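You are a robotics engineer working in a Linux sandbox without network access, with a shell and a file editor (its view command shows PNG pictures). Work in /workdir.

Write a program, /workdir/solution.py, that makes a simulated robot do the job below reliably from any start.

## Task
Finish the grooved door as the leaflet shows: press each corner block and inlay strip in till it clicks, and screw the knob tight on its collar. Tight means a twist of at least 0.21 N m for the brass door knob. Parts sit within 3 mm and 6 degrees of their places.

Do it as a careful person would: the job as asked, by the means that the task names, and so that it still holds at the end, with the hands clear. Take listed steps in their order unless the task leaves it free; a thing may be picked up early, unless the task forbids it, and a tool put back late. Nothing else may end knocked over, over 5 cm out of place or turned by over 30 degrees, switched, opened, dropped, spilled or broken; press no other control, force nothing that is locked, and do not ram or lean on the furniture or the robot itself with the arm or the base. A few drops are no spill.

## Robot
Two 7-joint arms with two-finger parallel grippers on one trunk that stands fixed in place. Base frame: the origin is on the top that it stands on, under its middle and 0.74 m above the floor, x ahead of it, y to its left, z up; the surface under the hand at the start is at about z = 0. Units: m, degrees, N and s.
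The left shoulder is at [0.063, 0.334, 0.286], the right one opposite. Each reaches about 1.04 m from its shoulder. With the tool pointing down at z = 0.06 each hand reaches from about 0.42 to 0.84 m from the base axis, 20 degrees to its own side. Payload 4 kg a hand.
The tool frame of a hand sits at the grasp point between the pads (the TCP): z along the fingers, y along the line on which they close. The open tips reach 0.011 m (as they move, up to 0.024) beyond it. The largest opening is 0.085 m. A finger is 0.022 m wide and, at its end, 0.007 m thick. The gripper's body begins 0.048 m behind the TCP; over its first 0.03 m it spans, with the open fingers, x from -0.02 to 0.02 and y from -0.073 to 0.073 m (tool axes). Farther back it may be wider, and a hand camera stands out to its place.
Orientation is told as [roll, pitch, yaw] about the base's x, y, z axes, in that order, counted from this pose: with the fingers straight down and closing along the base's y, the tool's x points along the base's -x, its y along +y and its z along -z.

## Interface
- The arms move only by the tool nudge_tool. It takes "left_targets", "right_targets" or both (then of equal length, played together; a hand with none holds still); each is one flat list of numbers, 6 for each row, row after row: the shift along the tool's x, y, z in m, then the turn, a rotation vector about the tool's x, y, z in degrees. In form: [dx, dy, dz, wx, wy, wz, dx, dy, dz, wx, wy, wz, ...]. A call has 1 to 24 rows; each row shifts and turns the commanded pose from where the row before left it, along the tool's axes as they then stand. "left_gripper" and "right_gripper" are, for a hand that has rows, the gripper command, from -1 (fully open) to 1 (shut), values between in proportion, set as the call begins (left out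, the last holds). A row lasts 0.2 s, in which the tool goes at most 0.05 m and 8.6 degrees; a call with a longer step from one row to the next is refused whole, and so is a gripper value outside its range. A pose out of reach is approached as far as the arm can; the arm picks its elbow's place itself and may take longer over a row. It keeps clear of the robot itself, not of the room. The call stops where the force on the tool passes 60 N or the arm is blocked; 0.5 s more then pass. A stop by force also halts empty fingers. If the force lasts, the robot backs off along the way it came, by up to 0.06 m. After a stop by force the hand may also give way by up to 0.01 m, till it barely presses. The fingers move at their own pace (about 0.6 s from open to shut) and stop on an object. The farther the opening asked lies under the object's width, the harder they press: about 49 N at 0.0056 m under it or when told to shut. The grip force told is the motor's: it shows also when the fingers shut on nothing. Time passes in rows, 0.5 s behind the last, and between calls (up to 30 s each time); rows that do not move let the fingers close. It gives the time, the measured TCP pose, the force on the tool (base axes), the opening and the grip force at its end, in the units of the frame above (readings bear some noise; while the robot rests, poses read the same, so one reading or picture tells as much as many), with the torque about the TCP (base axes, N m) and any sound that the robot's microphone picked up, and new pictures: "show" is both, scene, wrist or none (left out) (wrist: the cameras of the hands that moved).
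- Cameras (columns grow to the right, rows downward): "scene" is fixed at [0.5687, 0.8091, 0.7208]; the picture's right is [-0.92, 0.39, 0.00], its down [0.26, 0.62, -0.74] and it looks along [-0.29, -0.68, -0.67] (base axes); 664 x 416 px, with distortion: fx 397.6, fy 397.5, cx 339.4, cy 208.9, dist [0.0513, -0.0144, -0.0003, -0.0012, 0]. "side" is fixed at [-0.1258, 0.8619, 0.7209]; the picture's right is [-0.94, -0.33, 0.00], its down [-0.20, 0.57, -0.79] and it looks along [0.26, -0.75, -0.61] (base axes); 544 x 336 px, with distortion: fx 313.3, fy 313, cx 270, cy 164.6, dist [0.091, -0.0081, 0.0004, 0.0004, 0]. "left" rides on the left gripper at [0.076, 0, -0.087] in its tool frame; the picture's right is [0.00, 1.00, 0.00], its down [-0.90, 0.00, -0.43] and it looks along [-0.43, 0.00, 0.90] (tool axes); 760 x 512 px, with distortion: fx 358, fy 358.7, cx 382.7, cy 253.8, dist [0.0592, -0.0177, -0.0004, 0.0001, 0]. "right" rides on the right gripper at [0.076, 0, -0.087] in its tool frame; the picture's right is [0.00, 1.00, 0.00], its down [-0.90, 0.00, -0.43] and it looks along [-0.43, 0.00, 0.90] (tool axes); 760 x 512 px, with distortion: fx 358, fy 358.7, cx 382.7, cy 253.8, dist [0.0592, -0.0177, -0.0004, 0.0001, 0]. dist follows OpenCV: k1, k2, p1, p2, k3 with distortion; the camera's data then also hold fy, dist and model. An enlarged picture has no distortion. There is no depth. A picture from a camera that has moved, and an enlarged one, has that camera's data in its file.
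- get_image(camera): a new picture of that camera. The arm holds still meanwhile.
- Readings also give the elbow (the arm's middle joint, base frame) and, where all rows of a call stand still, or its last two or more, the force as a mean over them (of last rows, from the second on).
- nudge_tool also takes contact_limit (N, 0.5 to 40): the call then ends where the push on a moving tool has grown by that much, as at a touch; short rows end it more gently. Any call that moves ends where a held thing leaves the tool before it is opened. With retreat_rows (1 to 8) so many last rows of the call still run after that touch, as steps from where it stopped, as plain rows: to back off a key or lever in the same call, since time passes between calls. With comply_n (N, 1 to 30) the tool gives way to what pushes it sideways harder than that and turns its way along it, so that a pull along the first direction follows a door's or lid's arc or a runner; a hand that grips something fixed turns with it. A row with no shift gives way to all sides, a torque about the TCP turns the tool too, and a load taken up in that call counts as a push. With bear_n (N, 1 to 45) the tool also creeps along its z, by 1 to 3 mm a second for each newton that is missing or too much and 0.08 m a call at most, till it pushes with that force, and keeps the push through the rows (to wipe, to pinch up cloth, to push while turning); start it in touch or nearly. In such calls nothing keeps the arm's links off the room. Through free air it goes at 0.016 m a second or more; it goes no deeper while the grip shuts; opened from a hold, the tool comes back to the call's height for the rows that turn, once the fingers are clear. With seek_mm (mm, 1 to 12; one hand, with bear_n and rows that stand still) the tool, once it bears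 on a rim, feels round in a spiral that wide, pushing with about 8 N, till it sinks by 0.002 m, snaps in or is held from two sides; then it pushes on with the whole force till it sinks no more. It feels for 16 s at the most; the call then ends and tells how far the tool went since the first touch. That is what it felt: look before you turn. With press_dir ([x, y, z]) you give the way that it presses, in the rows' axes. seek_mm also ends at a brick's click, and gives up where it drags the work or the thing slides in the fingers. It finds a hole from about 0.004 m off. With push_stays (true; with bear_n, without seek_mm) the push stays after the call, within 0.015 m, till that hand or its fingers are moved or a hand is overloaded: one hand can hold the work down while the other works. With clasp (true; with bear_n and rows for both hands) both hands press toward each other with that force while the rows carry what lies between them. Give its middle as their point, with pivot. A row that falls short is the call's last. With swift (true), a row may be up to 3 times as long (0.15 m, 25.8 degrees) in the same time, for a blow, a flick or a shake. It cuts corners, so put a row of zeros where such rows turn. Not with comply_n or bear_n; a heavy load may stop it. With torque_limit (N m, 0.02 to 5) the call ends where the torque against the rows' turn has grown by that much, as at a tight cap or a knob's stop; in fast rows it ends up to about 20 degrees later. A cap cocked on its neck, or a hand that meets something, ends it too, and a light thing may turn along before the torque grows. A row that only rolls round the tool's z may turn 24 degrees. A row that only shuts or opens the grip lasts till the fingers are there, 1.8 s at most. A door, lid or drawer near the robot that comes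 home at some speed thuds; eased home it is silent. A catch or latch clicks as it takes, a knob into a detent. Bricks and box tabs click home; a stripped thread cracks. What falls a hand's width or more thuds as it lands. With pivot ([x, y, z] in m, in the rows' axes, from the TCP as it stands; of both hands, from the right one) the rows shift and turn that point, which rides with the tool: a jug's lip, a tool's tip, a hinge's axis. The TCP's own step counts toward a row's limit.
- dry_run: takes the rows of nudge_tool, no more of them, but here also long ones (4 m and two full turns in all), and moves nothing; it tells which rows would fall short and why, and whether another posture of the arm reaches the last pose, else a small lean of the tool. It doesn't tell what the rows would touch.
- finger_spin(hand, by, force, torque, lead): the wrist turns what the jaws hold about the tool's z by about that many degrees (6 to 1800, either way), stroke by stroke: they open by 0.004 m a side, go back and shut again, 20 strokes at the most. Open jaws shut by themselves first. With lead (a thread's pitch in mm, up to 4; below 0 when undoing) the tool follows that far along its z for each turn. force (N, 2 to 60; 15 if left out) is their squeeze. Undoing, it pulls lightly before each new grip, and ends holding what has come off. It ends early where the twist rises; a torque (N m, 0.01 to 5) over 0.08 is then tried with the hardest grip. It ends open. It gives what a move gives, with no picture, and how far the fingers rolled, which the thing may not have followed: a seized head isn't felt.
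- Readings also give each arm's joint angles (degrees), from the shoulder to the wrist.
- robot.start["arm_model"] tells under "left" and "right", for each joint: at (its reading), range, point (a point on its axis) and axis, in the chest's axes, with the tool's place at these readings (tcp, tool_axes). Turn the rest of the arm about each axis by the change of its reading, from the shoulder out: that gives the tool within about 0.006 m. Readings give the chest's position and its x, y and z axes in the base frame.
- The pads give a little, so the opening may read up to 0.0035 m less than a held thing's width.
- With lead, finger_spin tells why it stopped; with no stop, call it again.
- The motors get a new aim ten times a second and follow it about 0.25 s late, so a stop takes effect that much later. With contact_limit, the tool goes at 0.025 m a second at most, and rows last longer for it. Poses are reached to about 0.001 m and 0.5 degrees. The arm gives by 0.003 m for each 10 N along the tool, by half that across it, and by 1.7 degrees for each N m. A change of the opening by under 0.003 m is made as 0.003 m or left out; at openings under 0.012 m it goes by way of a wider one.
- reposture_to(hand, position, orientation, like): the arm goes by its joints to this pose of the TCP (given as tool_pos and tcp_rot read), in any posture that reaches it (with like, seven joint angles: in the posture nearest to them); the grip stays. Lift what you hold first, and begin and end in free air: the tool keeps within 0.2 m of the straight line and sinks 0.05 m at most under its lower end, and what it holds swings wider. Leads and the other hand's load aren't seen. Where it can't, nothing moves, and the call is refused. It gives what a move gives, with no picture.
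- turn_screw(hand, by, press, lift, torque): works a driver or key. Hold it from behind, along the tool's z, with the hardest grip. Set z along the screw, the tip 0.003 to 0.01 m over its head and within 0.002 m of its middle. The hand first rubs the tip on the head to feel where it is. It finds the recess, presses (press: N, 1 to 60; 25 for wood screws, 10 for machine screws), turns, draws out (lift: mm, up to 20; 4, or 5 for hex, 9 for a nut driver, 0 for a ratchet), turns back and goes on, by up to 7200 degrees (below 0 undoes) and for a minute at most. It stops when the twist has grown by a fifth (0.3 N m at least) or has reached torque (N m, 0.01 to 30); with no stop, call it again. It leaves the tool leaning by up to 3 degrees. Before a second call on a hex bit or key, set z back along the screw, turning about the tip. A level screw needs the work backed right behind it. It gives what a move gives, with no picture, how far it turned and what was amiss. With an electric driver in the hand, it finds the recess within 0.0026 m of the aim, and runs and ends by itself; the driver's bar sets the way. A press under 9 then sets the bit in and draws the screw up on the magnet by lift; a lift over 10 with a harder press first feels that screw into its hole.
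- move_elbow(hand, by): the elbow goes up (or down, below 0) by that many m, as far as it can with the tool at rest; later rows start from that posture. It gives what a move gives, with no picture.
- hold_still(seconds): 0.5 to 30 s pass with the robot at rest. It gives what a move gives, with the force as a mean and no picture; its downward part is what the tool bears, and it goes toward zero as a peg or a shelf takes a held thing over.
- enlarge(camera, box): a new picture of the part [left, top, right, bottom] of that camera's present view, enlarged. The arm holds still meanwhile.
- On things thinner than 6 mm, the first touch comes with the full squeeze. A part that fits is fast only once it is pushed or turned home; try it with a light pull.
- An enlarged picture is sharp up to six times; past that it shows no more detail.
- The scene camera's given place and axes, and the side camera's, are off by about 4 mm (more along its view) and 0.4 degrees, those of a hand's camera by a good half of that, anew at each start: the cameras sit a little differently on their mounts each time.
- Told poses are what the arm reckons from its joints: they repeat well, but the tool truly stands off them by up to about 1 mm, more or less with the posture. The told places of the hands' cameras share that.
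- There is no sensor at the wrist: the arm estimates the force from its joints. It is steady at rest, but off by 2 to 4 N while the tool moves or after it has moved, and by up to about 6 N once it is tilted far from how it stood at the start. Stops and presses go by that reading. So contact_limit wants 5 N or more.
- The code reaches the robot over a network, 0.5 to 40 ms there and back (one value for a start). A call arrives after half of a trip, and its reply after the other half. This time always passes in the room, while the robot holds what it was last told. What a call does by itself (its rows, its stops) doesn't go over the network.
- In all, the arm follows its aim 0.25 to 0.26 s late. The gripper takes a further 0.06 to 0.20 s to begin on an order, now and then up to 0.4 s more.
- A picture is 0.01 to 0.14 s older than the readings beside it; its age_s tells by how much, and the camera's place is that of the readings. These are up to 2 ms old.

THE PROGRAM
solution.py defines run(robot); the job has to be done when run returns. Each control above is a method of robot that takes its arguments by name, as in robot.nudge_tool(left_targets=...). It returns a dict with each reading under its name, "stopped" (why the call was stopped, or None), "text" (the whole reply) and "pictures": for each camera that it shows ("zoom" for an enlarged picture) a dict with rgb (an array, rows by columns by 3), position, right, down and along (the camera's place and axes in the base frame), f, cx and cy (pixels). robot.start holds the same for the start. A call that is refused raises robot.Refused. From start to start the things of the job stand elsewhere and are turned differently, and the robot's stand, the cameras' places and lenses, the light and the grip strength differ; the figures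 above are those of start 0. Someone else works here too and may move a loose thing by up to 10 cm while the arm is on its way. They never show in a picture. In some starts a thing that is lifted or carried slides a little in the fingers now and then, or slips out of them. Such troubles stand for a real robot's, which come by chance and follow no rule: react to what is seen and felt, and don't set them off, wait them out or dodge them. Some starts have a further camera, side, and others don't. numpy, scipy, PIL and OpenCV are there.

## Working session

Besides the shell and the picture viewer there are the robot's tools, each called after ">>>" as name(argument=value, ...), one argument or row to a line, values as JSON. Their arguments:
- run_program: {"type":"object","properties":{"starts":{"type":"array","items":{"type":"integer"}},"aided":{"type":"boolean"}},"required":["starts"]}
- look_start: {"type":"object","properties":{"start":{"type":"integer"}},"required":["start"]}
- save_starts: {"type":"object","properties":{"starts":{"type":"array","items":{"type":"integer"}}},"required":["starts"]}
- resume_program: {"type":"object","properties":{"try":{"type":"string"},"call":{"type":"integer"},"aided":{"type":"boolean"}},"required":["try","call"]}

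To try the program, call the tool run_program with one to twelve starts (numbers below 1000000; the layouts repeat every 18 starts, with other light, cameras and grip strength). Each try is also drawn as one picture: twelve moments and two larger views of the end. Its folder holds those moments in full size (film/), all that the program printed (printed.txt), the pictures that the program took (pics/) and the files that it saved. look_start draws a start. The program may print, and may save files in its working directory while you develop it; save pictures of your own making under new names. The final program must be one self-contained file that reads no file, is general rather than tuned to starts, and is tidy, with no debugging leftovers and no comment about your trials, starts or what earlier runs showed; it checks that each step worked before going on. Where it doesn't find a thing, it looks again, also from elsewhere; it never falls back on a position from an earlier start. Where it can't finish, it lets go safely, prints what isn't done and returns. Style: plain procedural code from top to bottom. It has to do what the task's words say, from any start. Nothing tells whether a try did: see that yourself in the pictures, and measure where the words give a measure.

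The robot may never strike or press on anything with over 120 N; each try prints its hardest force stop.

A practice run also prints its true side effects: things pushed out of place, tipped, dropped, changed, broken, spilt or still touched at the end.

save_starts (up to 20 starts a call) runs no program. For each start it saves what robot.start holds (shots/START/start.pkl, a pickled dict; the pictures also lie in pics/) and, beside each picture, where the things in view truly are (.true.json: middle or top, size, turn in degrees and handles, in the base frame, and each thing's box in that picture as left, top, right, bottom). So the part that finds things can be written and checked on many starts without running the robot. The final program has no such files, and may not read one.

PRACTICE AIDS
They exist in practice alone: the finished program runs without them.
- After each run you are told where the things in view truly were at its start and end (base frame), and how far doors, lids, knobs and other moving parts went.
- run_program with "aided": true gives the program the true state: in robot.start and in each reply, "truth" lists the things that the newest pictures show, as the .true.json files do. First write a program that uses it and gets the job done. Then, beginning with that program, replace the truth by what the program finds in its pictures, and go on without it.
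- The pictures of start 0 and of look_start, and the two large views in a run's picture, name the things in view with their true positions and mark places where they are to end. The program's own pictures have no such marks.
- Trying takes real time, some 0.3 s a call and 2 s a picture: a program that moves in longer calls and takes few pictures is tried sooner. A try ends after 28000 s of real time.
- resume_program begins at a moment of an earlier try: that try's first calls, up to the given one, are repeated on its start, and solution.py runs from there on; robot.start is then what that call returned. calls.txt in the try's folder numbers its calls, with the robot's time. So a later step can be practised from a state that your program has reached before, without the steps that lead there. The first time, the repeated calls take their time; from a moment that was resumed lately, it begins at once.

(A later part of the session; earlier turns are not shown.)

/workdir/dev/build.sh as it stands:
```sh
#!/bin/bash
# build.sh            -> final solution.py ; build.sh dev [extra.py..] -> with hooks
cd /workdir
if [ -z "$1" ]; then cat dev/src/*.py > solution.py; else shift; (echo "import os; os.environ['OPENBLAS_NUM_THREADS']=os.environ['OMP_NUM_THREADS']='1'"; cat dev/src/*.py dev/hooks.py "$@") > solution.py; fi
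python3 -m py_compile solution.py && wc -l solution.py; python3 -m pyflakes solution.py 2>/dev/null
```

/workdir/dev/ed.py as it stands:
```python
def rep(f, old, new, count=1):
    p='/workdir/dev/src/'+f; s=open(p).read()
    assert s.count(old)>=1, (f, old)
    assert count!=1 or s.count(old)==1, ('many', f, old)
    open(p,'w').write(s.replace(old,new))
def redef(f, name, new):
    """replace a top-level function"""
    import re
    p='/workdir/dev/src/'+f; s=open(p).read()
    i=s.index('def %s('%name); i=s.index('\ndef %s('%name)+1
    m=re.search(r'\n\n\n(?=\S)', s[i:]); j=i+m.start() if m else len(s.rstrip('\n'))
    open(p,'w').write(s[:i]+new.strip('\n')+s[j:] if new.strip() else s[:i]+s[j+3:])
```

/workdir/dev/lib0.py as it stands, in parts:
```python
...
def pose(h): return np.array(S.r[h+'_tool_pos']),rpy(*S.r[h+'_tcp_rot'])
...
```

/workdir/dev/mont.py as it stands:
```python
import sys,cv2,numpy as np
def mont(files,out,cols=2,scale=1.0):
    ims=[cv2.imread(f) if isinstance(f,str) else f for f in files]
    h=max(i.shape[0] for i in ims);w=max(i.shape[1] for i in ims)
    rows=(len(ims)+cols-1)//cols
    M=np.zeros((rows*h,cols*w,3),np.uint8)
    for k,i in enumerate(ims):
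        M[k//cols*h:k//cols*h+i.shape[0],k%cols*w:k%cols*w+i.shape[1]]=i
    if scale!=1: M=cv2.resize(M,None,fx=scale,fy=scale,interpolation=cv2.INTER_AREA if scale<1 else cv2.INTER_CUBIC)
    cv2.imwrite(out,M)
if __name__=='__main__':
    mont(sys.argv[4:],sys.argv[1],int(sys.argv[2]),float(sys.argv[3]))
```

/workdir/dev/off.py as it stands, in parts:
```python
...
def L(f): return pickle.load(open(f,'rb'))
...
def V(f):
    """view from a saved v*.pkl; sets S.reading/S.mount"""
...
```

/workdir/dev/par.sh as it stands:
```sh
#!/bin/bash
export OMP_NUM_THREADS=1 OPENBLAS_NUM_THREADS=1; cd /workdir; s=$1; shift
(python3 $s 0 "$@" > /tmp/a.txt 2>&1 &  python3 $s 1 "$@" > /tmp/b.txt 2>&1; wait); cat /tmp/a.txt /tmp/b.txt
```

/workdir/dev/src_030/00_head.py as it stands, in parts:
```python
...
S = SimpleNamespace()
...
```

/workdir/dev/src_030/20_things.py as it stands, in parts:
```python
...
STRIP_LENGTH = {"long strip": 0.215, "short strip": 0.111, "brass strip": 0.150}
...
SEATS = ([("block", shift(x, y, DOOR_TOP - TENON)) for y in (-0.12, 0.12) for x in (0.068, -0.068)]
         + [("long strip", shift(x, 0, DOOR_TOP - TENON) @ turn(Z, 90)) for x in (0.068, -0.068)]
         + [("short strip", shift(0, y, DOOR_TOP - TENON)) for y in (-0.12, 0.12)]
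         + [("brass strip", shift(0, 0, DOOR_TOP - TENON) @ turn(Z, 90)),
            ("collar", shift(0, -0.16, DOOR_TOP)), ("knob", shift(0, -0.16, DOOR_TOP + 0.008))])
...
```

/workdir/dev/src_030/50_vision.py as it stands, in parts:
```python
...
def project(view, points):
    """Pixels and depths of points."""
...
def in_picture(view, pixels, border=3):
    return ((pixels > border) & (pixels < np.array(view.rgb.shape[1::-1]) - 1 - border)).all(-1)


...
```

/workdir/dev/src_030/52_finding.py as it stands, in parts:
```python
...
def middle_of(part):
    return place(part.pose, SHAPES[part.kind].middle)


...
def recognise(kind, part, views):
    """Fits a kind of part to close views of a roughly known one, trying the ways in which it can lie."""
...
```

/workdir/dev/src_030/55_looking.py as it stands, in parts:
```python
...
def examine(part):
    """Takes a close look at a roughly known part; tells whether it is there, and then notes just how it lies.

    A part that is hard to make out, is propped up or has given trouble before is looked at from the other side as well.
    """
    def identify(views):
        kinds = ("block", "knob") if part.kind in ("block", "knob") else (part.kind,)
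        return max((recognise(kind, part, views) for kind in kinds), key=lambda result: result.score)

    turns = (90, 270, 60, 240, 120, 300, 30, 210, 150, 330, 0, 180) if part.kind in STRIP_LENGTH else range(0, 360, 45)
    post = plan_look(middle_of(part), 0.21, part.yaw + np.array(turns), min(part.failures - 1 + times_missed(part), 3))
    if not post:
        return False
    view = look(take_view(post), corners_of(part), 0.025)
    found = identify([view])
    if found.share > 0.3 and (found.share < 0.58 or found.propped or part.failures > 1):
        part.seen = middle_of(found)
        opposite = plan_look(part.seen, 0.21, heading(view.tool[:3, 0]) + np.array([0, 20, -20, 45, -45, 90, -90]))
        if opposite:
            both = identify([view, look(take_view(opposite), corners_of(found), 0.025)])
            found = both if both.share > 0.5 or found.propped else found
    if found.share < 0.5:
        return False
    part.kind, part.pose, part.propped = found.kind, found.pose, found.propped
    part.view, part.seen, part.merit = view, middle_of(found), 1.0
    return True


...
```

View /tmp/c.png

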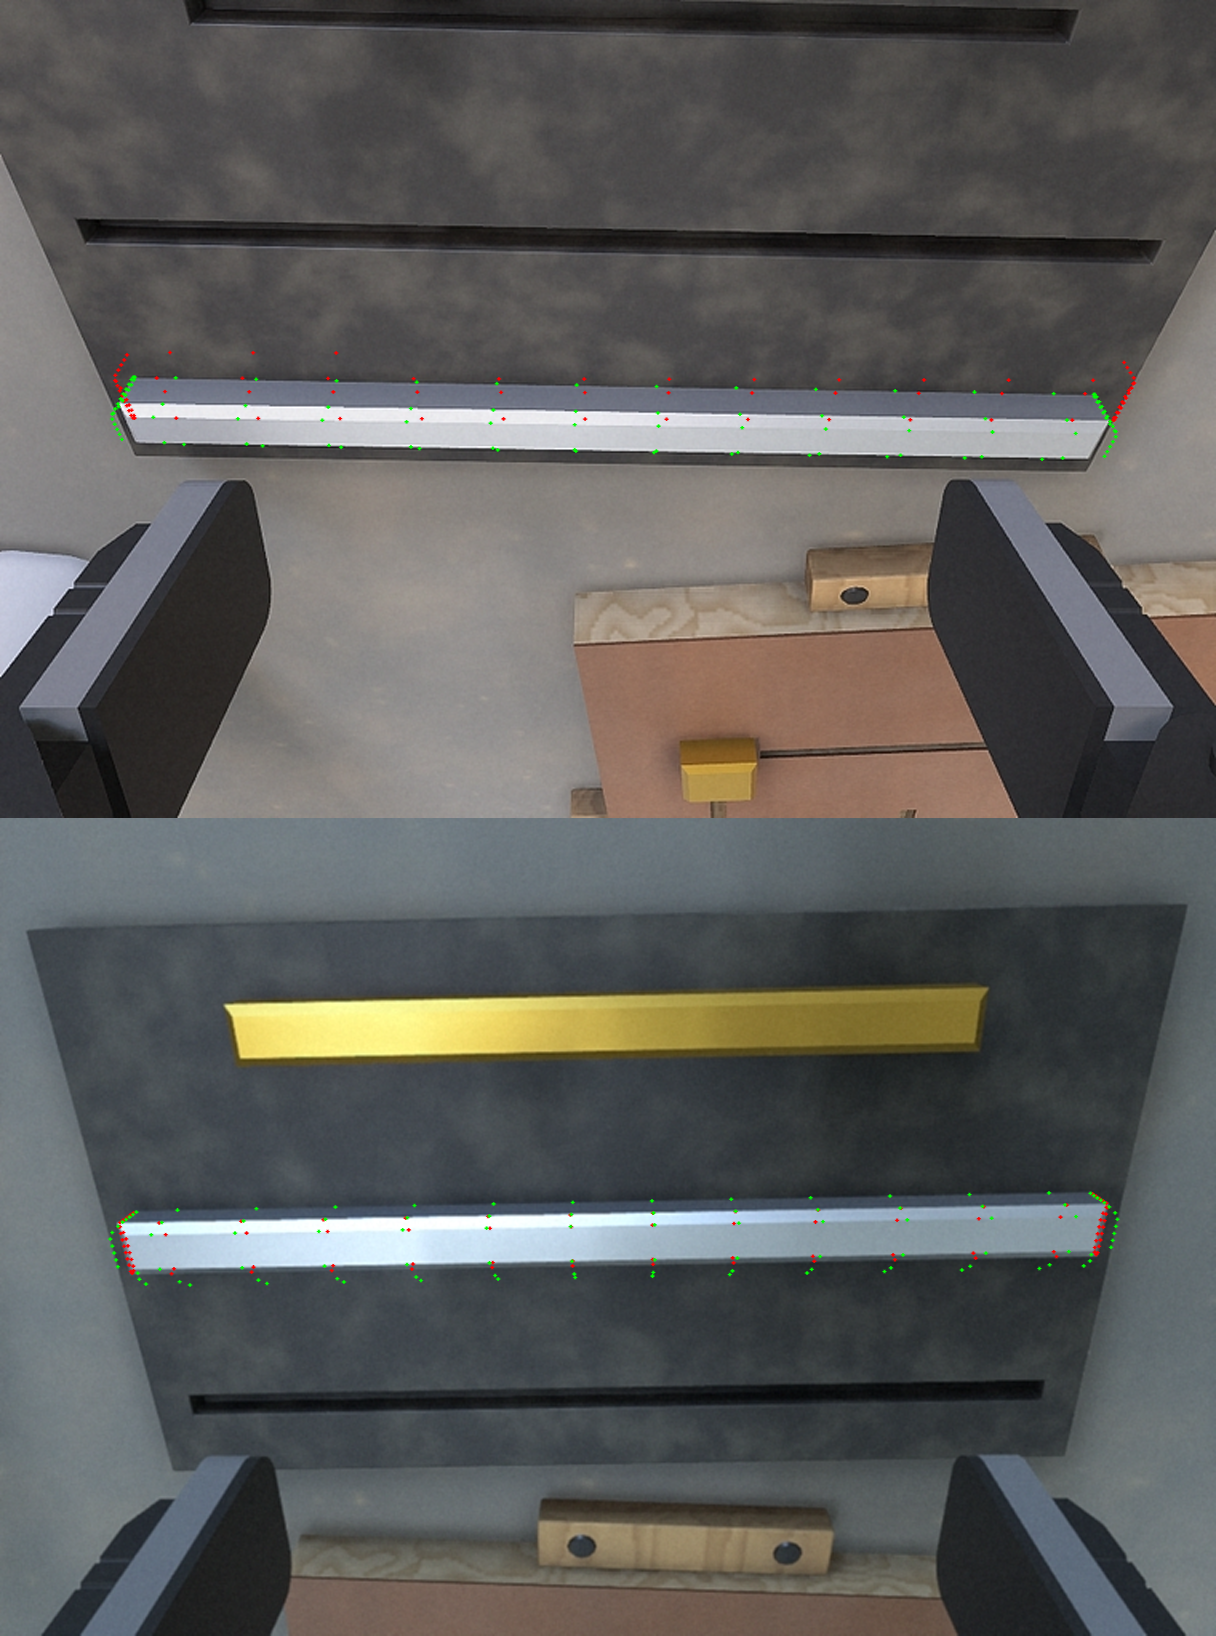

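```bash
cd /workdir; cat > dev/teye.py <<'E'
exec(open('/workdir/dev/off.py').read())
import re
ds=sorted(glob.glob('/workdir/runs/030_start*')+glob.glob('/workdir/runs/028_start*')+glob.glob('/workdir/runs/029_start*'))[int(sys.argv[1])::2]
_rp=resting_poses
MODE=[0]
def resting_poses(kind,seen,yaw,rests,eye,propped=False): return _rp(kind,seen,yaw,rests,seen+Z if MODE[0] else eye,propped)
e=lambda p:'%s%s'%(np.round(p[:3,3]*1e3).astype(int),np.round(Rotation.from_matrix(p[:3,:3]).as_euler('xyz',degrees=True)).astype(int))
out=[]
for d in ds:
    fs=sorted(glob.glob(d+'/v*.pkl')); tags=[L(f)['tag'] for f in fs]
    for i,f in enumerate(fs):
        if not tags[i].endswith('examine') or tags[i-1].endswith('examine'): continue
        v=V(f); kind=SEATS[S.done][0]
        if kind not in STRIP_LENGTH: continue
        c=[p for p in S.loose if p.kind==kind and in_picture(v,project(v,middle_of(p)[None])[0])[0]]
        if not c: continue
        part=min(c,key=lambda p:norm(project(v,middle_of(p)[None])[0][0]-np.array(v.rgb.shape[1::-1])/2))
        R=[]
        for m in (0,1):
            MODE[0]=m; R.append(recognise(kind,part,[v]))
        if not all(hasattr(r,'pose') for r in R): continue
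        same=norm(middle_of(R[0])-middle_of(R[1]))<0.002 and abs(R[0].pose[2,2]-R[1].pose[2,2])<0.3
        out.append((R[0].share,R[1].share,same))
        if not same or min(R[0].share,R[1].share)<0.66: print(d[-12:],f[-8:-4],kind,'SAME' if same else 'DIFF','old %s %.2f | new %s %.2f'%(e(R[0].pose),R[0].share,e(R[1].pose),R[1].share),flush=True)
print(len(out),np.mean(out,0))
E
time dev/par.sh dev/teye.py
```

```text
028_start210 v046 long strip SAME old [330 410   6][0 0 0] 0.56 | new [330 410   6][0 0 0] 0.57
028_start210 v051 long strip SAME old [218 587   6][-90   0 160] 0.56 | new [218 587   6][-90   0 160] 0.56
028_start212 v054 long strip SAME old [330 354   6][0 0 0] 0.64 | new [330 354   6][0 0 0] 0.64
028_start214 v070 short strip SAME old [  19 -221    0][ 0  0 36] 0.06 | new [  19 -221    0][ 0  0 36] 0.06
028_start218 v054 long strip SAME old [288 438   6][1 0 6] 0.54 | new [288 438   6][1 0 6] 0.54
028_start220 v059 long strip SAME old [330 355   6][0 0 0] 0.58 | new [330 355   6][0 0 0] 0.58
028_start220 v064 short strip SAME old [ 366 -171   16][-180    0    0] 0.66 | new [ 366 -171   16][-180    0    0] 0.66
029_start222 v085 long strip SAME old [356 397   6][1 0 0] 0.58 | new [356 397   6][0 0 0] 0.58
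029_start222 v091 long strip SAME old [495 535   5][-90   0  -1] 0.62 | new [495 535   5][-90   0  -1] 0.62
029_start222 v141 brass strip DIFF old [440 135  26][-89  13   3] 0.75 | new [440 134  24][-90  15   2] 0.81
029_start228 v083 long strip SAME old [330 410   6][  0   0 180] 0.45 | new [330 410   6][  0   0 180] 0.45
029_start228 v089 long strip SAME old [218 587   6][-90   0 160] 0.58 | new [218 587   6][-90   0 160] 0.58
029_start228 v098 long strip SAME old [363  64  32][-88  -4   3] 0.57 | new [363  64  32][-88  -4   3] 0.57
029_start228 v112 short strip SAME old [330  38  34][180  -1   0] 0.35 | new [330  36  34][-179    0    0] 0.38
029_start230 v094 long strip SAME old [283 283   6][-91   0 179] 0.60 | new [283 283   6][-91   0 179] 0.60
029_start230 v107 long strip SAME old [330 355   6][0 0 0] 0.50 | new [330 355   6][0 0 0] 0.50
029_start230 v113 long strip SAME old [295  60  24][90  0 92] 0.61 | new [295  60  24][90  0 92] 0.61
029_start230 v117 long strip SAME old [294  60  24][90  0 93] 0.57 | new [294  60  24][90  0 93] 0.57
029_start232 v083 long strip SAME old [325 393   6][  0   0 174] 0.64 | new [325 393   6][  0   0 174] 0.64
029_start232 v088 long strip SAME old [345 285  34][-180    0  146] 0.64 | new [345 285  34][-180    0  146] 0.64
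029_start232 v091 long strip SAME old [542 465  16][ 180   -1 -142] 0.65 | new [542 465  16][ 180   -1 -142] 0.65
029_start232 v117 short strip SAME old [455 -51  16][180   0  82] 0.38 | new [455 -51  16][180   0  82] 0.38
030_start234 v059 long strip SAME old [280 260   6][0 0 0] 0.50 | new [280 260   6][0 0 0] 0.50
030_start234 v077 short strip SAME old [ 267 -526    6][-90   0 150] 0.62 | new [ 267 -526    6][-90   0 150] 0.62
030_start238 v047 long strip SAME old [298 266   6][-90   0   0] 0.61 | new [298 266   6][-90   0   0] 0.61
030_start238 v055 long strip SAME old [330 356   6][0 0 0] 0.50 | new [330 356   6][0 0 0] 0.50
030_start240 v051 long strip SAME old [356 397   6][0 0 1] 0.64 | new [356 397   6][0 0 1] 0.64
030_start240 v056 long strip SAME old [496 536   6][-90   0  -1] 0.63 | new [496 536   6][-90   0  -1] 0.63
030_start240 v075 short strip SAME old [ 201 -203    6][ 88   0 103] 0.54 | new [ 201 -203    6][ 88   0 103] 0.54
030_start244 v057 long strip DIFF old [240 421  18][ 89   0 174] 0.63 | new [241 429   6][  0   0 174] 0.87
126 [0.7279 0.7306 0.9841]
028_start213 v080 long strip SAME old [304 390   6][  0   0 174] 0.62 | new [304 390   6][  0   0 174] 0.62
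028_start213 v097 short strip SAME old [149 -11   0][  0   0 119] 0.05 | new [150 -12   0][  0   0 120] 0.07
028_start215 v055 long strip SAME old [403 368   6][-91   0   1] 0.53 | new [403 368   6][-91   0   1] 0.53
028_start215 v063 long strip DIFF old [333 448  18][-90   0   0] 0.39 | new [330 448  18][-90   0   0] 0.41
028_start215 v066 long strip DIFF old [332 448  18][-90   0   0] 0.40 | new [330 455   8][0 1 0] 0.50
028_start215 v316 brass strip SAME old [217 610   6][ 90   0 124] 0.02 | new [217 610   6][ 90   0 123] 0.03
028_start217 v069 short strip SAME old [ 396 -290    6][90  0 15] 0.62 | new [ 396 -290    6][90  0 15] 0.62
028_start219 v075 long strip SAME old [132 224   6][91  0  1] 0.64 | new [132 224   6][91  0  1] 0.64
029_start223 v049 long strip SAME old [241  41   6][0 0 0] 0.63 | new [241  41   6][0 0 0] 0.63
029_start225 v078 long strip SAME old [491 139   6][-90   0  83] 0.63 | new [491 139   6][-90   0  83] 0.63
029_start225 v087 long strip SAME old [360 444   6][0 0 1] 0.49 | new [360 444   6][0 0 1] 0.49
029_start225 v093 long strip SAME old [345 189  18][  0   0 110] 0.58 | new [345 189  18][  0   0 110] 0.58
029_start225 v130 short strip SAME old [  66 -176    6][90  0 55] 0.61 | new [  66 -176    6][90  0 55] 0.61
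029_start225 v147 brass strip SAME old [453  23   2][60  0 77] 0.59 | new [453  23   2][60  0 77] 0.59
029_start227 v063 long strip DIFF old [338 321  22][-138   -5  161] 0.68 | new [333 304   2][ 60   0 162] 0.50
029_start229 v050 long strip SAME old [381 400   6][0 0 5] 0.65 | new [381 400   6][0 0 5] 0.65
029_start229 v055 long strip SAME old [402 212  34][-180    0   12] 0.63 | new [402 212  34][-180    0   12] 0.63
029_start231 v090 long strip SAME old [304 390   6][  0   0 174] 0.49 | new [304 390   6][  0   0 174] 0.49
029_start231 v096 short strip SAME old [145 -17   6][ 91   0 122] 0.63 | new [145 -17   6][ 91   0 122] 0.63
029_start233 v050 long strip SAME old [402 368   6][-91  -1   1] 0.64 | new [402 368   6][-91  -1   1] 0.64
029_start233 v063 long strip SAME old [330 454   6][0 0 0] 0.59 | new [330 454   6][0 0 0] 0.59
029_start233 v089 short strip DIFF old [368  46  41][-175    8  177] 0.72 | new [370  44  22][  6   9 176] 0.74
030_start235 v062 long strip SAME old [376 439   6][0 0 4] 0.66 | new [376 439   6][0 0 4] 0.66
030_start237 v078 short strip SAME old [ 574 -231    6][89  0 11] 0.36 | new [ 574 -231    6][89  0 11] 0.36
030_start237 v086 short strip SAME old [ 583 -223    6][91  0  8] 0.64 | new [ 583 -223    6][91  0  8] 0.64
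030_start237 v091 short strip SAME old [ 607 -316    6][90 -1  9] 0.62 | new [ 607 -316    6][90 -1  9] 0.61
030_start239 v044 long strip SAME old [308 432  19][-90   0   4] 0.62 | new [308 432  19][-90   0   4] 0.62
030_start239 v046 long strip SAME old [379 612   6][-90   0 169] 0.63 | new [379 612   6][-90   0 169] 0.63
030_start239 v072 short strip DIFF old [109 -20   6][88  0 75] 0.38 | new [117 -18   6][-89   0  75] 0.51
030_start243 v057 long strip SAME old [359 445   6][0 0 1] 0.59 | new [359 445   6][0 0 1] 0.60
121 [0.7248 0.7257 0.9587]
real	1m16.758s
user	1m57.460s
sys	0m7.777s
```

```bash
cd /workdir; sed -e 's/if kind not in STRIP_LENGTH: continue/if kind in STRIP_LENGTH: continue/' -e 's/<0.66:/<0.6:/' dev/teye.py > /tmp/teye2.py; time timeout 570 dev/par.sh /tmp/teye2.py
```

```text
028_start212 v089 collar DIFF old [ 182 -317    0][0 0 0] 0.01 | new [ 177 -316    0][0 0 0] 0.01
028_start216 v040 block DIFF old [ 402 -141   -1][  1   0 -81] 0.86 | new [ 409 -141    2][ 36   1 -90] 0.43
028_start216 v051 block SAME old [ 123 -134   12][ 90   0 -84] 0.01 | new [ 107 -133   12][90  0 75] 0.01
029_start222 v153 collar DIFF old [ 353 -241    0][0 0 0] 0.09 | new [ 349 -239    0][ 0  0 -1] 0.08
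029_start224 v168 knob SAME old [ 286 -363    0][ 0  0 -3] 0.04 | new [ 285 -363    0][ 0  0 -1] 0.05
029_start226 v079 block SAME old [  56 -147    2][ 37   0 133] 0.02 | new [  56 -147    2][ 37   0 130] 0.03
030_start234 v041 block DIFF old [ 133 -425    0][ 0  0 45] 0.06 | new [ 122 -425    2][37  0 83] 0.05
030_start242 v048 block DIFF old [ 330 -393    2][ 37   0 170] 0.04 | new [ 333 -382    8][  34  -16 -129] 0.22
195 [0.8778 0.8764 0.9744]
028_start219 v040 block DIFF old [ 342 -398    2][ 37   0 146] 0.08 | new [ 353 -392    2][  37    0 -133] 0.07
028_start221 v223 block DIFF old [ 454 -349   12][  91   -1 -127] 0.27 | new [ 454 -345    2][ 37   0 -28] 0.19
030_start235 v045 block DIFF old [ 335 -241    2][ 37   0 141] 0.02 | new [ 336 -238    2][ 37   0 139] 0.02
030_start241 v040 block DIFF old [ 360 -714    2][ 37   0 111] 0.09 | new [ 373 -711    2][  37    0 -159] 0.09
150 [0.8922 0.8915 0.9733]
real	5m23.893s
user	8m45.258s
sys	0m7.455s
```

```bash
cd /workdir; python3 - <<'E'
exec(open('/workdir/dev/ed.py').read())
rep('55_looking.py','found.share < 0.58','found.share < 0.66')
E
dev/build.sh dev; rm -f runs/017_start*/v*.pkl; df -h /workdir | tail -1
```

```text
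2125 solution.py
/dev/vda        252G   40G   42G  50% /
```

>>> run_program(
  starts=[246,247,248,249,250,251,252,253,254,255,256,257],
)

```text
start 246: the program ran to its end; ended at 923 s after 645 calls; force stops 0; side effects: none; picture: runs/031_start246/film.png
truly, at the start (base frame, m): knob collar middle [0.347, -0.272, 0.004], turned -128.0 degrees; corner block middle [0.13, 0.101, 0.008], turned 60.0 degrees; corner block middle [0.498, -0.058, 0.01], turned 151.0 degrees; corner block middle [0.352, -0.377, 0.008], turned 101.0 degrees; corner block middle [0.592, -0.252, 0.008], turned 25.0 degrees; long inlay strip middle [0.33, 0.41, 0.014], turned 0.0 degrees; long inlay strip middle [0.215, 0.579, 0.006], turned -20.0 degrees; short inlay strip middle [0.419, -0.263, 0.006], turned -22.0 degrees; short inlay strip middle [0.168, -0.223, 0.006], turned -103.0 degrees; brass inlay strip middle [0.261, 0.372, 0.006], turned 6.0 degrees; brass door knob middle [0.263, -0.217, 0.015], turned -95.0 degrees; leaflet middle [0.594, 0.259, 0.133], turned -96.0 degrees; grooved laminate door middle [0.33, 0.15, 0.018], turned -90.0 degrees; short strip board middle [0.363, -0.114, 0.006], turned -88.0 degrees; long strip board middle [0.33, 0.455, 0.006], turned -90.0 degrees
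truly, at the end (base frame, m): knob collar middle [0.33, -0.01, 0.022], turned -98.0 degrees; corner block middle [0.262, 0.031, 0.02], turned 0.0 degrees; corner block middle [0.398, 0.03, 0.02], turned 180.0 degrees; corner block middle [0.262, 0.271, 0.02], turned -90.0 degrees; corner block middle [0.398, 0.27, 0.02], turned 90.0 degrees; long inlay strip middle [0.398, 0.15, 0.02], turned -90.0 degrees; long inlay strip middle [0.262, 0.151, 0.02], turned 90.0 degrees; short inlay strip middle [0.33, 0.27, 0.02], turned -90.0 degrees; short inlay strip middle [0.33, 0.03, 0.02], turned -90.0 degrees; brass inlay strip middle [0.33, 0.15, 0.02], turned -90.0 degrees; brass door knob middle [0.33, -0.01, 0.041], turned -120.0 degrees; long strip board middle [0.33, 0.455, 0.006], turned -90.0 degrees; short strip board middle [0.363, -0.114, 0.006], turned -88.0 degrees
The door is finished.

start 247: the program ran to its end; ended at 905 s after 653 calls; force stops 0; side effects: none; picture: runs/031_start247/film.png
truly, at the start (base frame, m): knob collar middle [0.111, -0.219, 0.004], turned 39.0 degrees; corner block middle [0.528, -0.164, 0.008], turned -134.0 degrees; corner block middle [0.455, -0.115, 0.014], turned -90.0 degrees; corner block middle [0.478, -0.014, 0.008], turned 34.0 degrees; corner block middle [0.357, -0.073, 0.009], turned -170.0 degrees; long inlay strip middle [0.381, 0.4, 0.014], turned 5.0 degrees; long inlay strip middle [0.185, 0.611, 0.006], turned 165.0 degrees; short inlay strip middle [0.298, -0.3, 0.006], turned -135.0 degrees; short inlay strip middle [0.469, -0.237, 0.006], turned -86.0 degrees; brass inlay strip middle [0.373, 0.49, 0.014], turned 5.0 degrees; brass door knob middle [0.38, -0.304,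 0.015], turned -126.0 degrees; leaflet middle [0.614, 0.15, 0.133], turned -90.0 degrees; grooved laminate door middle [0.33, 0.15, 0.018], turned -90.0 degrees; short strip board middle [0.348, -0.142, 0.006], turned -90.0 degrees; long strip board middle [0.377, 0.445, 0.006], turned -85.0 degrees
truly, at the end (base frame, m): knob collar middle [0.33, -0.01, 0.022], turned 71.0 degrees; corner block middle [0.262, 0.27, 0.02], turned -90.0 degrees; corner block middle [0.398, 0.27, 0.02], turned -90.0 degrees; corner block middle [0.397, 0.03, 0.02], turned 90.0 degrees; corner block middle [0.261, 0.03, 0.02], turned 90.0 degrees; long inlay strip middle [0.398, 0.15, 0.02], turned -90.0 degrees; long inlay strip middle [0.262, 0.15, 0.02], turned 90.0 degrees; short inlay strip middle [0.33, 0.27, 0.02], turned 90.0 degrees; short inlay strip middle [0.329, 0.03, 0.02], turned 90.0 degrees; brass inlay strip middle [0.33, 0.15, 0.02], turned -90.0 degrees; brass door knob middle [0.329, -0.01, 0.041], turned -86.0 degrees; short strip board middle [0.348, -0.142, 0.006], turned -90.0 degrees; long strip board middle [0.377, 0.444, 0.006], turned -85.0 degrees
Mishap: the collar is no longer where it was.
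The door is finished.

start 248: the program ran to its end; ended at 964 s after 679 calls; force stops 0; side effects: none; picture: runs/031_start248/film.png
truly, at the start (base frame, m): knob collar middle [0.179, -0.316, 0.004], turned -138.0 degrees; corner block middle [0.088, -0.036, 0.008], turned -62.0 degrees; corner block middle [0.585, -0.349, 0.008], turned -61.0 degrees; corner block middle [0.116, 0.018, 0.008], turned 100.0 degrees; corner block middle [0.61, -0.217, 0.008], turned -116.0 degrees; long inlay strip middle [0.283, 0.274, 0.006], turned -2.0 degrees; long inlay strip middle [0.33, 0.355, 0.014], turned 0.0 degrees; short inlay strip middle [0.388, -0.454, 0.006], turned 146.0 degrees; short inlay strip middle [0.462, -0.072, 0.006], turned -4.0 degrees; brass inlay strip middle [0.309, 0.523, 0.006], turned 79.0 degrees; brass door knob middle [0.583, -0.288, 0.015], turned -125.0 degrees; leaflet middle [0.613, 0.057, 0.133], turned -95.0 degrees; grooved laminate door middle [0.33, 0.05, 0.018], turned -90.0 degrees; short strip board middle [0.348, -0.242, 0.006], turned -90.0 degrees; long strip board middle [0.33, 0.355, 0.006], turned -90.0 degrees
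truly, at the end (base frame, m): knob collar middle [0.33, -0.111, 0.022], turned -172.0 degrees; corner block middle [0.261, -0.07, 0.02], turned 0.0 degrees; corner block middle [0.398, 0.17, 0.02], turned 0.0 degrees; corner block middle [0.262, 0.17, 0.02], turned 179.0 degrees; corner block middle [0.397, -0.07, 0.02], turned -90.0 degrees; long inlay strip middle [0.398, 0.05, 0.02], turned 90.0 degrees; long inlay strip middle [0.262, 0.05, 0.02], turned -90.0 degrees; short inlay strip middle [0.33, 0.17, 0.02], turned 90.0 degrees; short inlay strip middle [0.329, -0.07, 0.02], turned -90.0 degrees; brass inlay strip middle [0.33, 0.05, 0.02], turned -90.0 degrees; brass door knob middle [0.329, -0.11, 0.041], turned -114.0 degrees; short strip board middle [0.348, -0.242, 0.006], turned -90.0 degrees; long strip board middle [0.33, 0.355, 0.006], turned -90.0 degrees
Mishap: the block is no longer where it was.
The door is finished.

start 249: the program ran to its end; ended at 973 s after 673 calls; force stops 0; side effects: none; picture: runs/031_start249/film.png
truly, at the start (base frame, m): knob collar middle [0.591, -0.173, 0.004], turned 36.0 degrees; corner block middle [0.055, -0.213, 0.008], turned 106.0 degrees; corner block middle [0.193, -0.296, 0.008], turned 133.0 degrees; corner block middle [0.501, -0.168, 0.008], turned -135.0 degrees; corner block middle [0.368, -0.359, 0.008], turned -141.0 degrees; long inlay strip middle [0.473, 0.229, 0.006], turned -92.0 degrees; long inlay strip middle [0.303, 0.39, 0.014], turned -6.0 degrees; short inlay strip middle [0.452, -0.369, 0.006], turned -163.0 degrees; short inlay strip middle [0.152, -0.012, 0.006], turned -148.0 degrees; brass inlay strip middle [0.349, 0.566, 0.006], turned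 105.0 degrees; brass door knob middle [0.066, -0.115, 0.015], turned -147.0 degrees; leaflet middle [0.618, 0.142, 0.133], turned -89.0 degrees; grooved laminate door middle [0.33, 0.1, 0.018], turned -90.0 degrees; short strip board middle [0.348, -0.193, 0.006], turned -90.0 degrees; long strip board middle [0.303, 0.39, 0.006], turned -96.0 degrees
truly, at the end (base frame, m): knob collar middle [0.33, -0.06, 0.022], turned 89.0 degrees; corner block middle [0.262, -0.02, 0.02], turned 180.0 degrees; corner block middle [0.398, 0.22, 0.02], turned 0.0 degrees; corner block middle [0.398, -0.02, 0.02], turned -90.0 degrees; corner block middle [0.262, 0.22, 0.02], turned 0.0 degrees; long inlay strip middle [0.398, 0.1, 0.02], turned 90.0 degrees; long inlay strip middle [0.262, 0.1, 0.02], turned -90.0 degrees; short inlay strip middle [0.33, 0.22, 0.02], turned -90.0 degrees; short inlay strip middle [0.33, -0.02, 0.02], turned -90.0 degrees; brass inlay strip middle [0.33, 0.1, 0.02], turned 90.0 degrees; brass door knob middle [0.33, -0.06, 0.041], turned -135.0 degrees; short strip board middle [0.347, -0.193, 0.006], turned -90.0 degrees; long strip board middle [0.303, 0.39, 0.006], turned -96.0 degrees
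Mishap: the right hand was stopped on its way.
Mishap: the short strip is no longer where it was.
Mishap: the right hand was stopped on its way.
The door is finished.

start 250: the program ran to its end; ended at 1012 s after 682 calls; force stops 0; side effects: none; picture: runs/031_start250/film.png
truly, at the start (base frame, m): knob collar middle [0.428, -0.021, 0.004], turned 174.0 degrees; corner block middle [0.116, -0.239, 0.008], turned 72.0 degrees; corner block middle [0.436, 0.041, 0.008], turned -79.0 degrees; corner block middle [0.294, -0.299, 0.008], turned -163.0 degrees; corner block middle [0.182, -0.35, 0.008], turned -46.0 degrees; long inlay strip middle [0.321, 0.349, 0.014], turned -6.0 degrees; long inlay strip middle [0.325, 0.393, 0.014], turned -6.0 degrees; short inlay strip middle [0.481, -0.205, 0.006], turned 17.0 degrees; short inlay strip middle [0.019, -0.221, 0.006], turned 128.0 degrees; brass inlay strip middle [0.276, 0.572, 0.006], turned 176.0 degrees; brass door knob middle [0.555, -0.261, 0.015], turned 38.0 degrees; leaflet middle [0.569, 0.084, 0.133], turned -92.0 degrees; grooved laminate door middle [0.28, 0.1, 0.018], turned -90.0 degrees; short strip board middle [0.298, -0.192, 0.006], turned -90.0 degrees; long strip board middle [0.325, 0.393, 0.006], turned -96.0 degrees
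truly, at the end (base frame, m): knob collar middle [0.279, -0.061, 0.022], turned 143.0 degrees; corner block middle [0.211, -0.02, 0.02], turned 90.0 degrees; corner block middle [0.347, -0.02, 0.02], turned -90.0 degrees; corner block middle [0.348, 0.22, 0.02], turned 180.0 degrees; corner block middle [0.212, 0.22, 0.02], turned -90.0 degrees; long inlay strip middle [0.348, 0.1, 0.02], turned -90.0 degrees; long inlay strip middle [0.212, 0.1, 0.02], turned -90.0 degrees; short inlay strip middle [0.279, -0.02, 0.02], turned 90.0 degrees; short inlay strip middle [0.28, 0.22, 0.02], turned -90.0 degrees; brass inlay strip middle [0.28, 0.1, 0.02], turned 90.0 degrees; brass door knob middle [0.279, -0.06, 0.041], turned 92.0 degrees; short strip board middle [0.298, -0.192, 0.006], turned -90.0 degrees; long strip board middle [0.325, 0.393, 0.006], turned -96.0 degrees
Mishap: the left hand was stopped on its way.
Mishap: the right hand was stopped on its way.
The door is finished.

start 251: the program ran to its end; ended at 1077 s after 728 calls; force stops 0; side effects: none; picture: runs/031_start251/film.png
truly, at the start (base frame, m): knob collar middle [0.57, -0.258, 0.004], turned 78.0 degrees; corner block middle [0.155, 0.071, 0.008], turned -55.0 degrees; corner block middle [0.517, -0.193, 0.008], turned 175.0 degrees; corner block middle [0.539, -0.136, 0.008], turned 3.0 degrees; corner block middle [0.201, -0.378, 0.008], turned -123.0 degrees; long inlay strip middle [0.403, 0.377, 0.006], turned -179.0 degrees; long inlay strip middle [0.33, 0.455, 0.014], turned 0.0 degrees; short inlay strip middle [0.133, -0.079, 0.006], turned 153.0 degrees; short inlay strip middle [0.329, -0.361, 0.006], turned -16.0 degrees; brass inlay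 strip middle [0.223, 0.613, 0.006], turned 123.0 degrees; brass door knob middle [0.216, -0.246, 0.015], turned 63.0 degrees; leaflet middle [0.618, 0.119, 0.133], turned -91.0 degrees; short strip board middle [0.348, -0.142, 0.006], turned -90.0 degrees; grooved laminate door middle [0.33, 0.15, 0.018], turned -90.0 degrees
truly, at the end (base frame, m): knob collar middle [0.329, -0.009, 0.022], turned 138.0 degrees; corner block middle [0.397, 0.03, 0.02], turned -90.0 degrees; corner block middle [0.261, 0.031, 0.02], turned -90.0 degrees; corner block middle [0.262, 0.271, 0.02], turned 180.0 degrees; corner block middle [0.398, 0.27, 0.02], turned 91.0 degrees; long inlay strip middle [0.398, 0.15, 0.02], turned -90.0 degrees; long inlay strip middle [0.262, 0.151, 0.02], turned -90.0 degrees; short inlay strip middle [0.329, 0.03, 0.02], turned -90.0 degrees; short inlay strip middle [0.33, 0.27, 0.02], turned 90.0 degrees; brass inlay strip middle [0.33, 0.15, 0.02], turned -90.0 degrees; brass door knob middle [0.329, -0.01, 0.041], turned 104.0 degrees; long strip board middle [0.329, 0.454, 0.006], turned -90.0 degrees; short strip board middle [0.348, -0.142, 0.006], turned -90.0 degrees
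Mishap: the block is no longer where it was.
Mishap: the left hand was stopped on its way.
The door is finished.

start 252: the program ran to its end; ended at 1146 s after 781 calls; force stops 0; side effects: none; picture: runs/031_start252/film.png
truly, at the start (base frame, m): knob collar middle [0.092, -0.224, 0.004], turned -107.0 degrees; corner block middle [0.125, -0.425, 0.008], turned 88.0 degrees; corner block middle [0.422, -0.094, 0.008], turned 166.0 degrees; corner block middle [0.418, -0.139, 0.008], turned -172.0 degrees; corner block middle [0.344, -0.225, 0.009], turned -172.0 degrees; long inlay strip middle [0.28, 0.26, 0.014], turned 0.0 degrees; long inlay strip middle [0.32, 0.231, 0.006], turned -180.0 degrees; short inlay strip middle [0.389, -0.469, 0.006], turned 32.0 degrees; short inlay strip middle [0.263, -0.532, 0.006], turned 60.0 degrees; brass inlay strip middle [0.277, 0.485, 0.006], turned -88.0 degrees; brass door knob middle [0.306, -0.463, 0.015], turned -176.0 degrees; leaflet middle [0.573, 0.039, 0.133], turned -90.0 degrees; grooved laminate door middle [0.28, 0.0, 0.018], turned -90.0 degrees; short strip board middle [0.307, -0.287, 0.006], turned -93.0 degrees
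truly, at the end (base frame, m): knob collar middle [0.279, -0.16, 0.022], turned -166.0 degrees; corner block middle [0.212, 0.12, 0.02], turned 180.0 degrees; corner block middle [0.348, 0.12, 0.02], turned 180.0 degrees; corner block middle [0.347, -0.12, 0.02], turned 180.0 degrees; corner block middle [0.211, -0.12, 0.02], turned -90.0 degrees; long inlay strip middle [0.212, 0.0, 0.02], turned 90.0 degrees; long inlay strip middle [0.348, 0.0, 0.02], turned 90.0 degrees; short inlay strip middle [0.279, -0.12, 0.02], turned -90.0 degrees; short inlay strip middle [0.28, 0.12, 0.02], turned 90.0 degrees; brass inlay strip middle [0.28, 0.0, 0.02], turned 90.0 degrees; brass door knob middle [0.279, -0.16, 0.041], turned -83.0 degrees; short strip board middle [0.307, -0.287, 0.006], turned -93.0 degrees; long strip board middle [0.279, 0.303, 0.006], turned -90.0 degrees
Mishap: the fingers did not close properly on the block.
Mishap: the right hand was stopped on its way.
Mishap: no clear way for the right arm.
Mishap: the right hand was stopped on its way.
Mishap: the right hand was stopped on its way.
The door is finished.

start 253: the program ran to its end; ended at 810 s after 604 calls; force stops 0; side effects: none; picture: runs/031_start253/film.png
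truly, at the start (base frame, m): knob collar middle [0.123, -0.221, 0.004], turned -75.0 degrees; corner block middle [0.647, -0.115, 0.008], turned -179.0 degrees; corner block middle [0.479, 0.039, 0.008], turned 11.0 degrees; corner block middle [0.57, -0.14, 0.008], turned 12.0 degrees; corner block middle [0.339, -0.235, 0.008], turned 140.0 degrees; long inlay strip middle [0.379, 0.393, 0.014], turned 3.0 degrees; long inlay strip middle [0.377, 0.438, 0.014], turned 3.0 degrees; short inlay strip middle [0.281, -0.102, 0.014], turned -87.0 degrees; short inlay strip middle [0.397, -0.297, 0.006], turned 105.0 degrees; brass inlay strip middle [0.24, 0.605, 0.006], turned -86.0 degrees; brass door knob middle [0.479, -0.236, 0.015], turned -157.0 degrees; leaflet middle [0.614, 0.15, 0.133], turned -90.0 degrees; short strip board middle [0.345, -0.131, 0.006], turned -87.0 degrees; grooved laminate door middle [0.33, 0.15, 0.018], turned -90.0 degrees
truly, at the end (base frame, m): knob collar middle [0.329, -0.01, 0.022], turned -163.0 degrees; corner block middle [0.262, 0.27, 0.02], turned -90.0 degrees; corner block middle [0.398, 0.03, 0.02], turned 0.0 degrees; corner block middle [0.398, 0.27, 0.02], turned 0.0 degrees; corner block middle [0.262, 0.03, 0.02], turned 180.0 degrees; long inlay strip middle [0.398, 0.15, 0.02], turned -90.0 degrees; long inlay strip middle [0.262, 0.15, 0.02], turned -90.0 degrees; short inlay strip middle [0.33, 0.03, 0.02], turned -90.0 degrees; short inlay strip middle [0.33, 0.27, 0.02], turned 90.0 degrees; brass inlay strip middle [0.33, 0.15, 0.02], turned 90.0 degrees; brass door knob middle [0.33, -0.01, 0.041], turned -154.0 degrees; short strip board middle [0.345, -0.131, 0.006], turned -87.0 degrees; long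 strip board middle [0.376, 0.438, 0.006], turned -87.0 degrees
The door is finished.

start 254: the program ran to its end; ended at 1156 s after 791 calls; force stops 0; side effects: none; picture: runs/031_start254/film.png
truly, at the start (base frame, m): knob collar middle [0.515, -0.217, 0.004], turned -17.0 degrees; corner block middle [0.504, -0.271, 0.008], turned 34.0 degrees; corner block middle [0.596, -0.192, 0.008], turned -8.0 degrees; corner block middle [0.212, -0.315, 0.008], turned -56.0 degrees; corner block middle [0.313, -0.275, 0.008], turned 55.0 degrees; long inlay strip middle [0.292, 0.392, 0.014], turned 6.0 degrees; long inlay strip middle [0.287, 0.437, 0.014], turned 6.0 degrees; short inlay strip middle [0.085, -0.184, 0.006], turned 90.0 degrees; short inlay strip middle [0.394, -0.314, 0.006], turned 29.0 degrees; brass inlay strip middle [0.311, 0.59, 0.006], turned -26.0 degrees; brass door knob middle [0.284, -0.375, 0.015], turned -144.0 degrees; leaflet middle [0.615, 0.052, 0.133], turned -92.0 degrees; grooved laminate door middle [0.33, 0.15, 0.018], turned -90.0 degrees; short strip board middle [0.348, -0.142, 0.006], turned -90.0 degrees
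truly, at the end (base frame, m): knob collar middle [0.33, -0.009, 0.022], turned 13.0 degrees; corner block middle [0.399, 0.27, 0.02], turned 90.0 degrees; corner block middle [0.398, 0.03, 0.02], turned 0.0 degrees; corner block middle [0.263, 0.271, 0.02], turned -180.0 degrees; corner block middle [0.262, 0.031, 0.02], turned 90.0 degrees; long inlay strip middle [0.398, 0.15, 0.02], turned 90.0 degrees; long inlay strip middle [0.262, 0.151, 0.02], turned -90.0 degrees; short inlay strip middle [0.33, 0.03, 0.02], turned -90.0 degrees; short inlay strip middle [0.331, 0.27, 0.02], turned -90.0 degrees; brass inlay strip middle [0.33, 0.15, 0.02], turned 90.0 degrees; brass door knob middle [0.33, -0.01, 0.041], turned 150.0 degrees; long strip board middle [0.287, 0.437, 0.006], turned -85.0 degrees; short strip board middle [0.348, -0.142, 0.006], turned -90.0 degrees
Mishap: the right hand was stopped on its way.
Mishap: the right hand was stopped on its way.
Mishap: the left hand was stopped on its way.
Mishap: the long strip is not in its seat.
Mishap: the right hand was stopped on its way.
The door is finished.

start 255: the program ran to its end; ended at 1024 s after 698 calls; force stops 0; side effects: none; picture: runs/031_start255/film.png
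truly, at the start (base frame, m): knob collar middle [0.119, -0.21, 0.004], turned -115.0 degrees; corner block middle [0.467, -0.398, 0.008], turned 4.0 degrees; corner block middle [0.443, 0.037, 0.008], turned 38.0 degrees; corner block middle [0.345, -0.388, 0.008], turned -42.0 degrees; corner block middle [0.289, -0.418, 0.008], turned -49.0 degrees; long inlay strip middle [0.132, 0.215, 0.006], turned 1.0 degrees; long inlay strip middle [0.263, 0.299, 0.014], turned 1.0 degrees; short inlay strip middle [0.213, -0.493, 0.006], turned 82.0 degrees; short inlay strip middle [0.574, -0.229, 0.006], turned 101.0 degrees; brass inlay strip middle [0.32, 0.447, 0.006], turned -38.0 degrees; brass door knob middle [0.506, -0.318, 0.015], turned 22.0 degrees; leaflet middle [0.578, 0.046, 0.133], turned -90.0 degrees; grooved laminate door middle [0.28, 0.0, 0.018], turned -90.0 degrees; short strip board middle [0.298, -0.292, 0.006], turned -90.0 degrees; long strip board middle [0.263, 0.299, 0.006], turned -89.0 degrees
truly, at the end (base frame, m): knob collar middle [0.279, -0.16, 0.022], turned -175.0 degrees; corner block middle [0.348, 0.12, 0.02], turned 90.0 degrees; corner block middle [0.347, -0.12, 0.02], turned 0.0 degrees; corner block middle [0.211, -0.12, 0.02], turned 0.0 degrees; corner block middle [0.212, 0.12, 0.02], turned 90.0 degrees; long inlay strip middle [0.348, 0.0, 0.02], turned 90.0 degrees; long inlay strip middle [0.212, 0.0, 0.02], turned 90.0 degrees; short inlay strip middle [0.279, -0.12, 0.02], turned 90.0 degrees; short inlay strip middle [0.28, 0.12, 0.02], turned 90.0 degrees; brass inlay strip middle [0.28, 0.0, 0.02], turned 90.0 degrees; brass door knob middle [0.279, -0.16, 0.041], turned 105.0 degrees; short strip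 board middle [0.298, -0.292, 0.006], turned -90.0 degrees; long strip board middle [0.263, 0.299, 0.006], turned -89.0 degrees
The door is finished.

start 256: the program ran to its end; ended at 959 s after 654 calls; force stops 0; side effects: none; picture: runs/031_start256/film.png
truly, at the start (base frame, m): knob collar middle [0.63, -0.236, 0.004], turned 33.0 degrees; corner block middle [0.165, -0.353, 0.008], turned -85.0 degrees; corner block middle [0.534, -0.294, 0.008], turned 0.0 degrees; corner block middle [0.159, -0.289, 0.008], turned -57.0 degrees; corner block middle [0.617, -0.21, 0.009], turned 32.0 degrees; long inlay strip middle [0.298, 0.274, 0.006], turned 180.0 degrees; long inlay strip middle [0.33, 0.355, 0.014], turned 0.0 degrees; short inlay strip middle [0.366, -0.17, 0.008], turned -90.0 degrees; short inlay strip middle [0.291, -0.387, 0.006], turned 61.0 degrees; brass inlay strip middle [0.292, 0.508, 0.006], turned -164.0 degrees; brass door knob middle [0.461, -0.413, 0.015], turned 161.0 degrees; leaflet middle [0.59, 0.091, 0.133], turned -97.0 degrees; short strip board middle [0.348, -0.242, 0.006], turned -90.0 degrees; grooved laminate door middle [0.33, 0.05, 0.018], turned -90.0 degrees
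truly, at the end (base frame, m): knob collar middle [0.33, -0.11, 0.022], turned 28.0 degrees; corner block middle [0.262, 0.17, 0.02], turned 90.0 degrees; corner block middle [0.398, 0.17, 0.02], turned 90.0 degrees; corner block middle [0.261, -0.07, 0.02], turned 0.0 degrees; corner block middle [0.397, -0.07, 0.02], turned 0.0 degrees; long inlay strip middle [0.398, 0.05, 0.02], turned -90.0 degrees; long inlay strip middle [0.262, 0.05, 0.02], turned -90.0 degrees; short inlay strip middle [0.329, -0.07, 0.02], turned 90.0 degrees; short inlay strip middle [0.33, 0.17, 0.02], turned 90.0 degrees; brass inlay strip middle [0.33, 0.05, 0.02], turned 90.0 degrees; brass door knob middle [0.329, -0.11, 0.041], turned -159.0 degrees; short strip board middle [0.348, -0.242, 0.006], turned -90.0 degrees; long strip board middle [0.33, 0.356, 0.006], turned -90.0 degrees
The door is finished.

start 257: the program ran to its end; ended at 945 s after 664 calls; force stops 0; side effects: none; picture: runs/031_start257/film.png
truly, at the start (base frame, m): knob collar middle [0.255, -0.317, 0.004], turned -134.0 degrees; corner block middle [0.387, -0.266, 0.008], turned 41.0 degrees; corner block middle [0.317, -0.233, 0.008], turned -51.0 degrees; corner block middle [0.488, -0.034, 0.008], turned -82.0 degrees; corner block middle [0.476, 0.027, 0.008], turned -69.0 degrees; long inlay strip middle [0.377, 0.604, 0.006], turned -12.0 degrees; long inlay strip middle [0.306, 0.441, 0.014], turned 4.0 degrees; short inlay strip middle [0.089, -0.157, 0.006], turned 119.0 degrees; short inlay strip middle [0.103, -0.015, 0.006], turned -15.0 degrees; brass inlay strip middle [0.303, 0.486, 0.014], turned 4.0 degrees; brass door knob middle [0.449, -0.342,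 0.015], turned 124.0 degrees; leaflet middle [0.622, 0.153, 0.133], turned -90.0 degrees; grooved laminate door middle [0.33, 0.15, 0.018], turned -90.0 degrees; short strip board middle [0.348, -0.143, 0.006], turned -90.0 degrees
truly, at the end (base frame, m): knob collar middle [0.33, -0.01, 0.022], turned -133.0 degrees; corner block middle [0.263, 0.27, 0.02], turned 180.0 degrees; corner block middle [0.399, 0.27, 0.02], turned -90.0 degrees; corner block middle [0.262, 0.03, 0.02], turned -90.0 degrees; corner block middle [0.398, 0.03, 0.02], turned -90.0 degrees; long inlay strip middle [0.262, 0.15, 0.02], turned 90.0 degrees; long inlay strip middle [0.398, 0.15, 0.02], turned -90.0 degrees; short inlay strip middle [0.33, 0.03, 0.02], turned -90.0 degrees; short inlay strip middle [0.331, 0.27, 0.02], turned -90.0 degrees; brass inlay strip middle [0.33, 0.15, 0.02], turned -90.0 degrees; brass door knob middle [0.329, -0.01, 0.041], turned -169.0 degrees; long strip board middle [0.306, 0.44, 0.006], turned -86.0 degrees; short strip board middle [0.348, -0.143, 0.006], turned -90.0 degrees
The door is finished.
```

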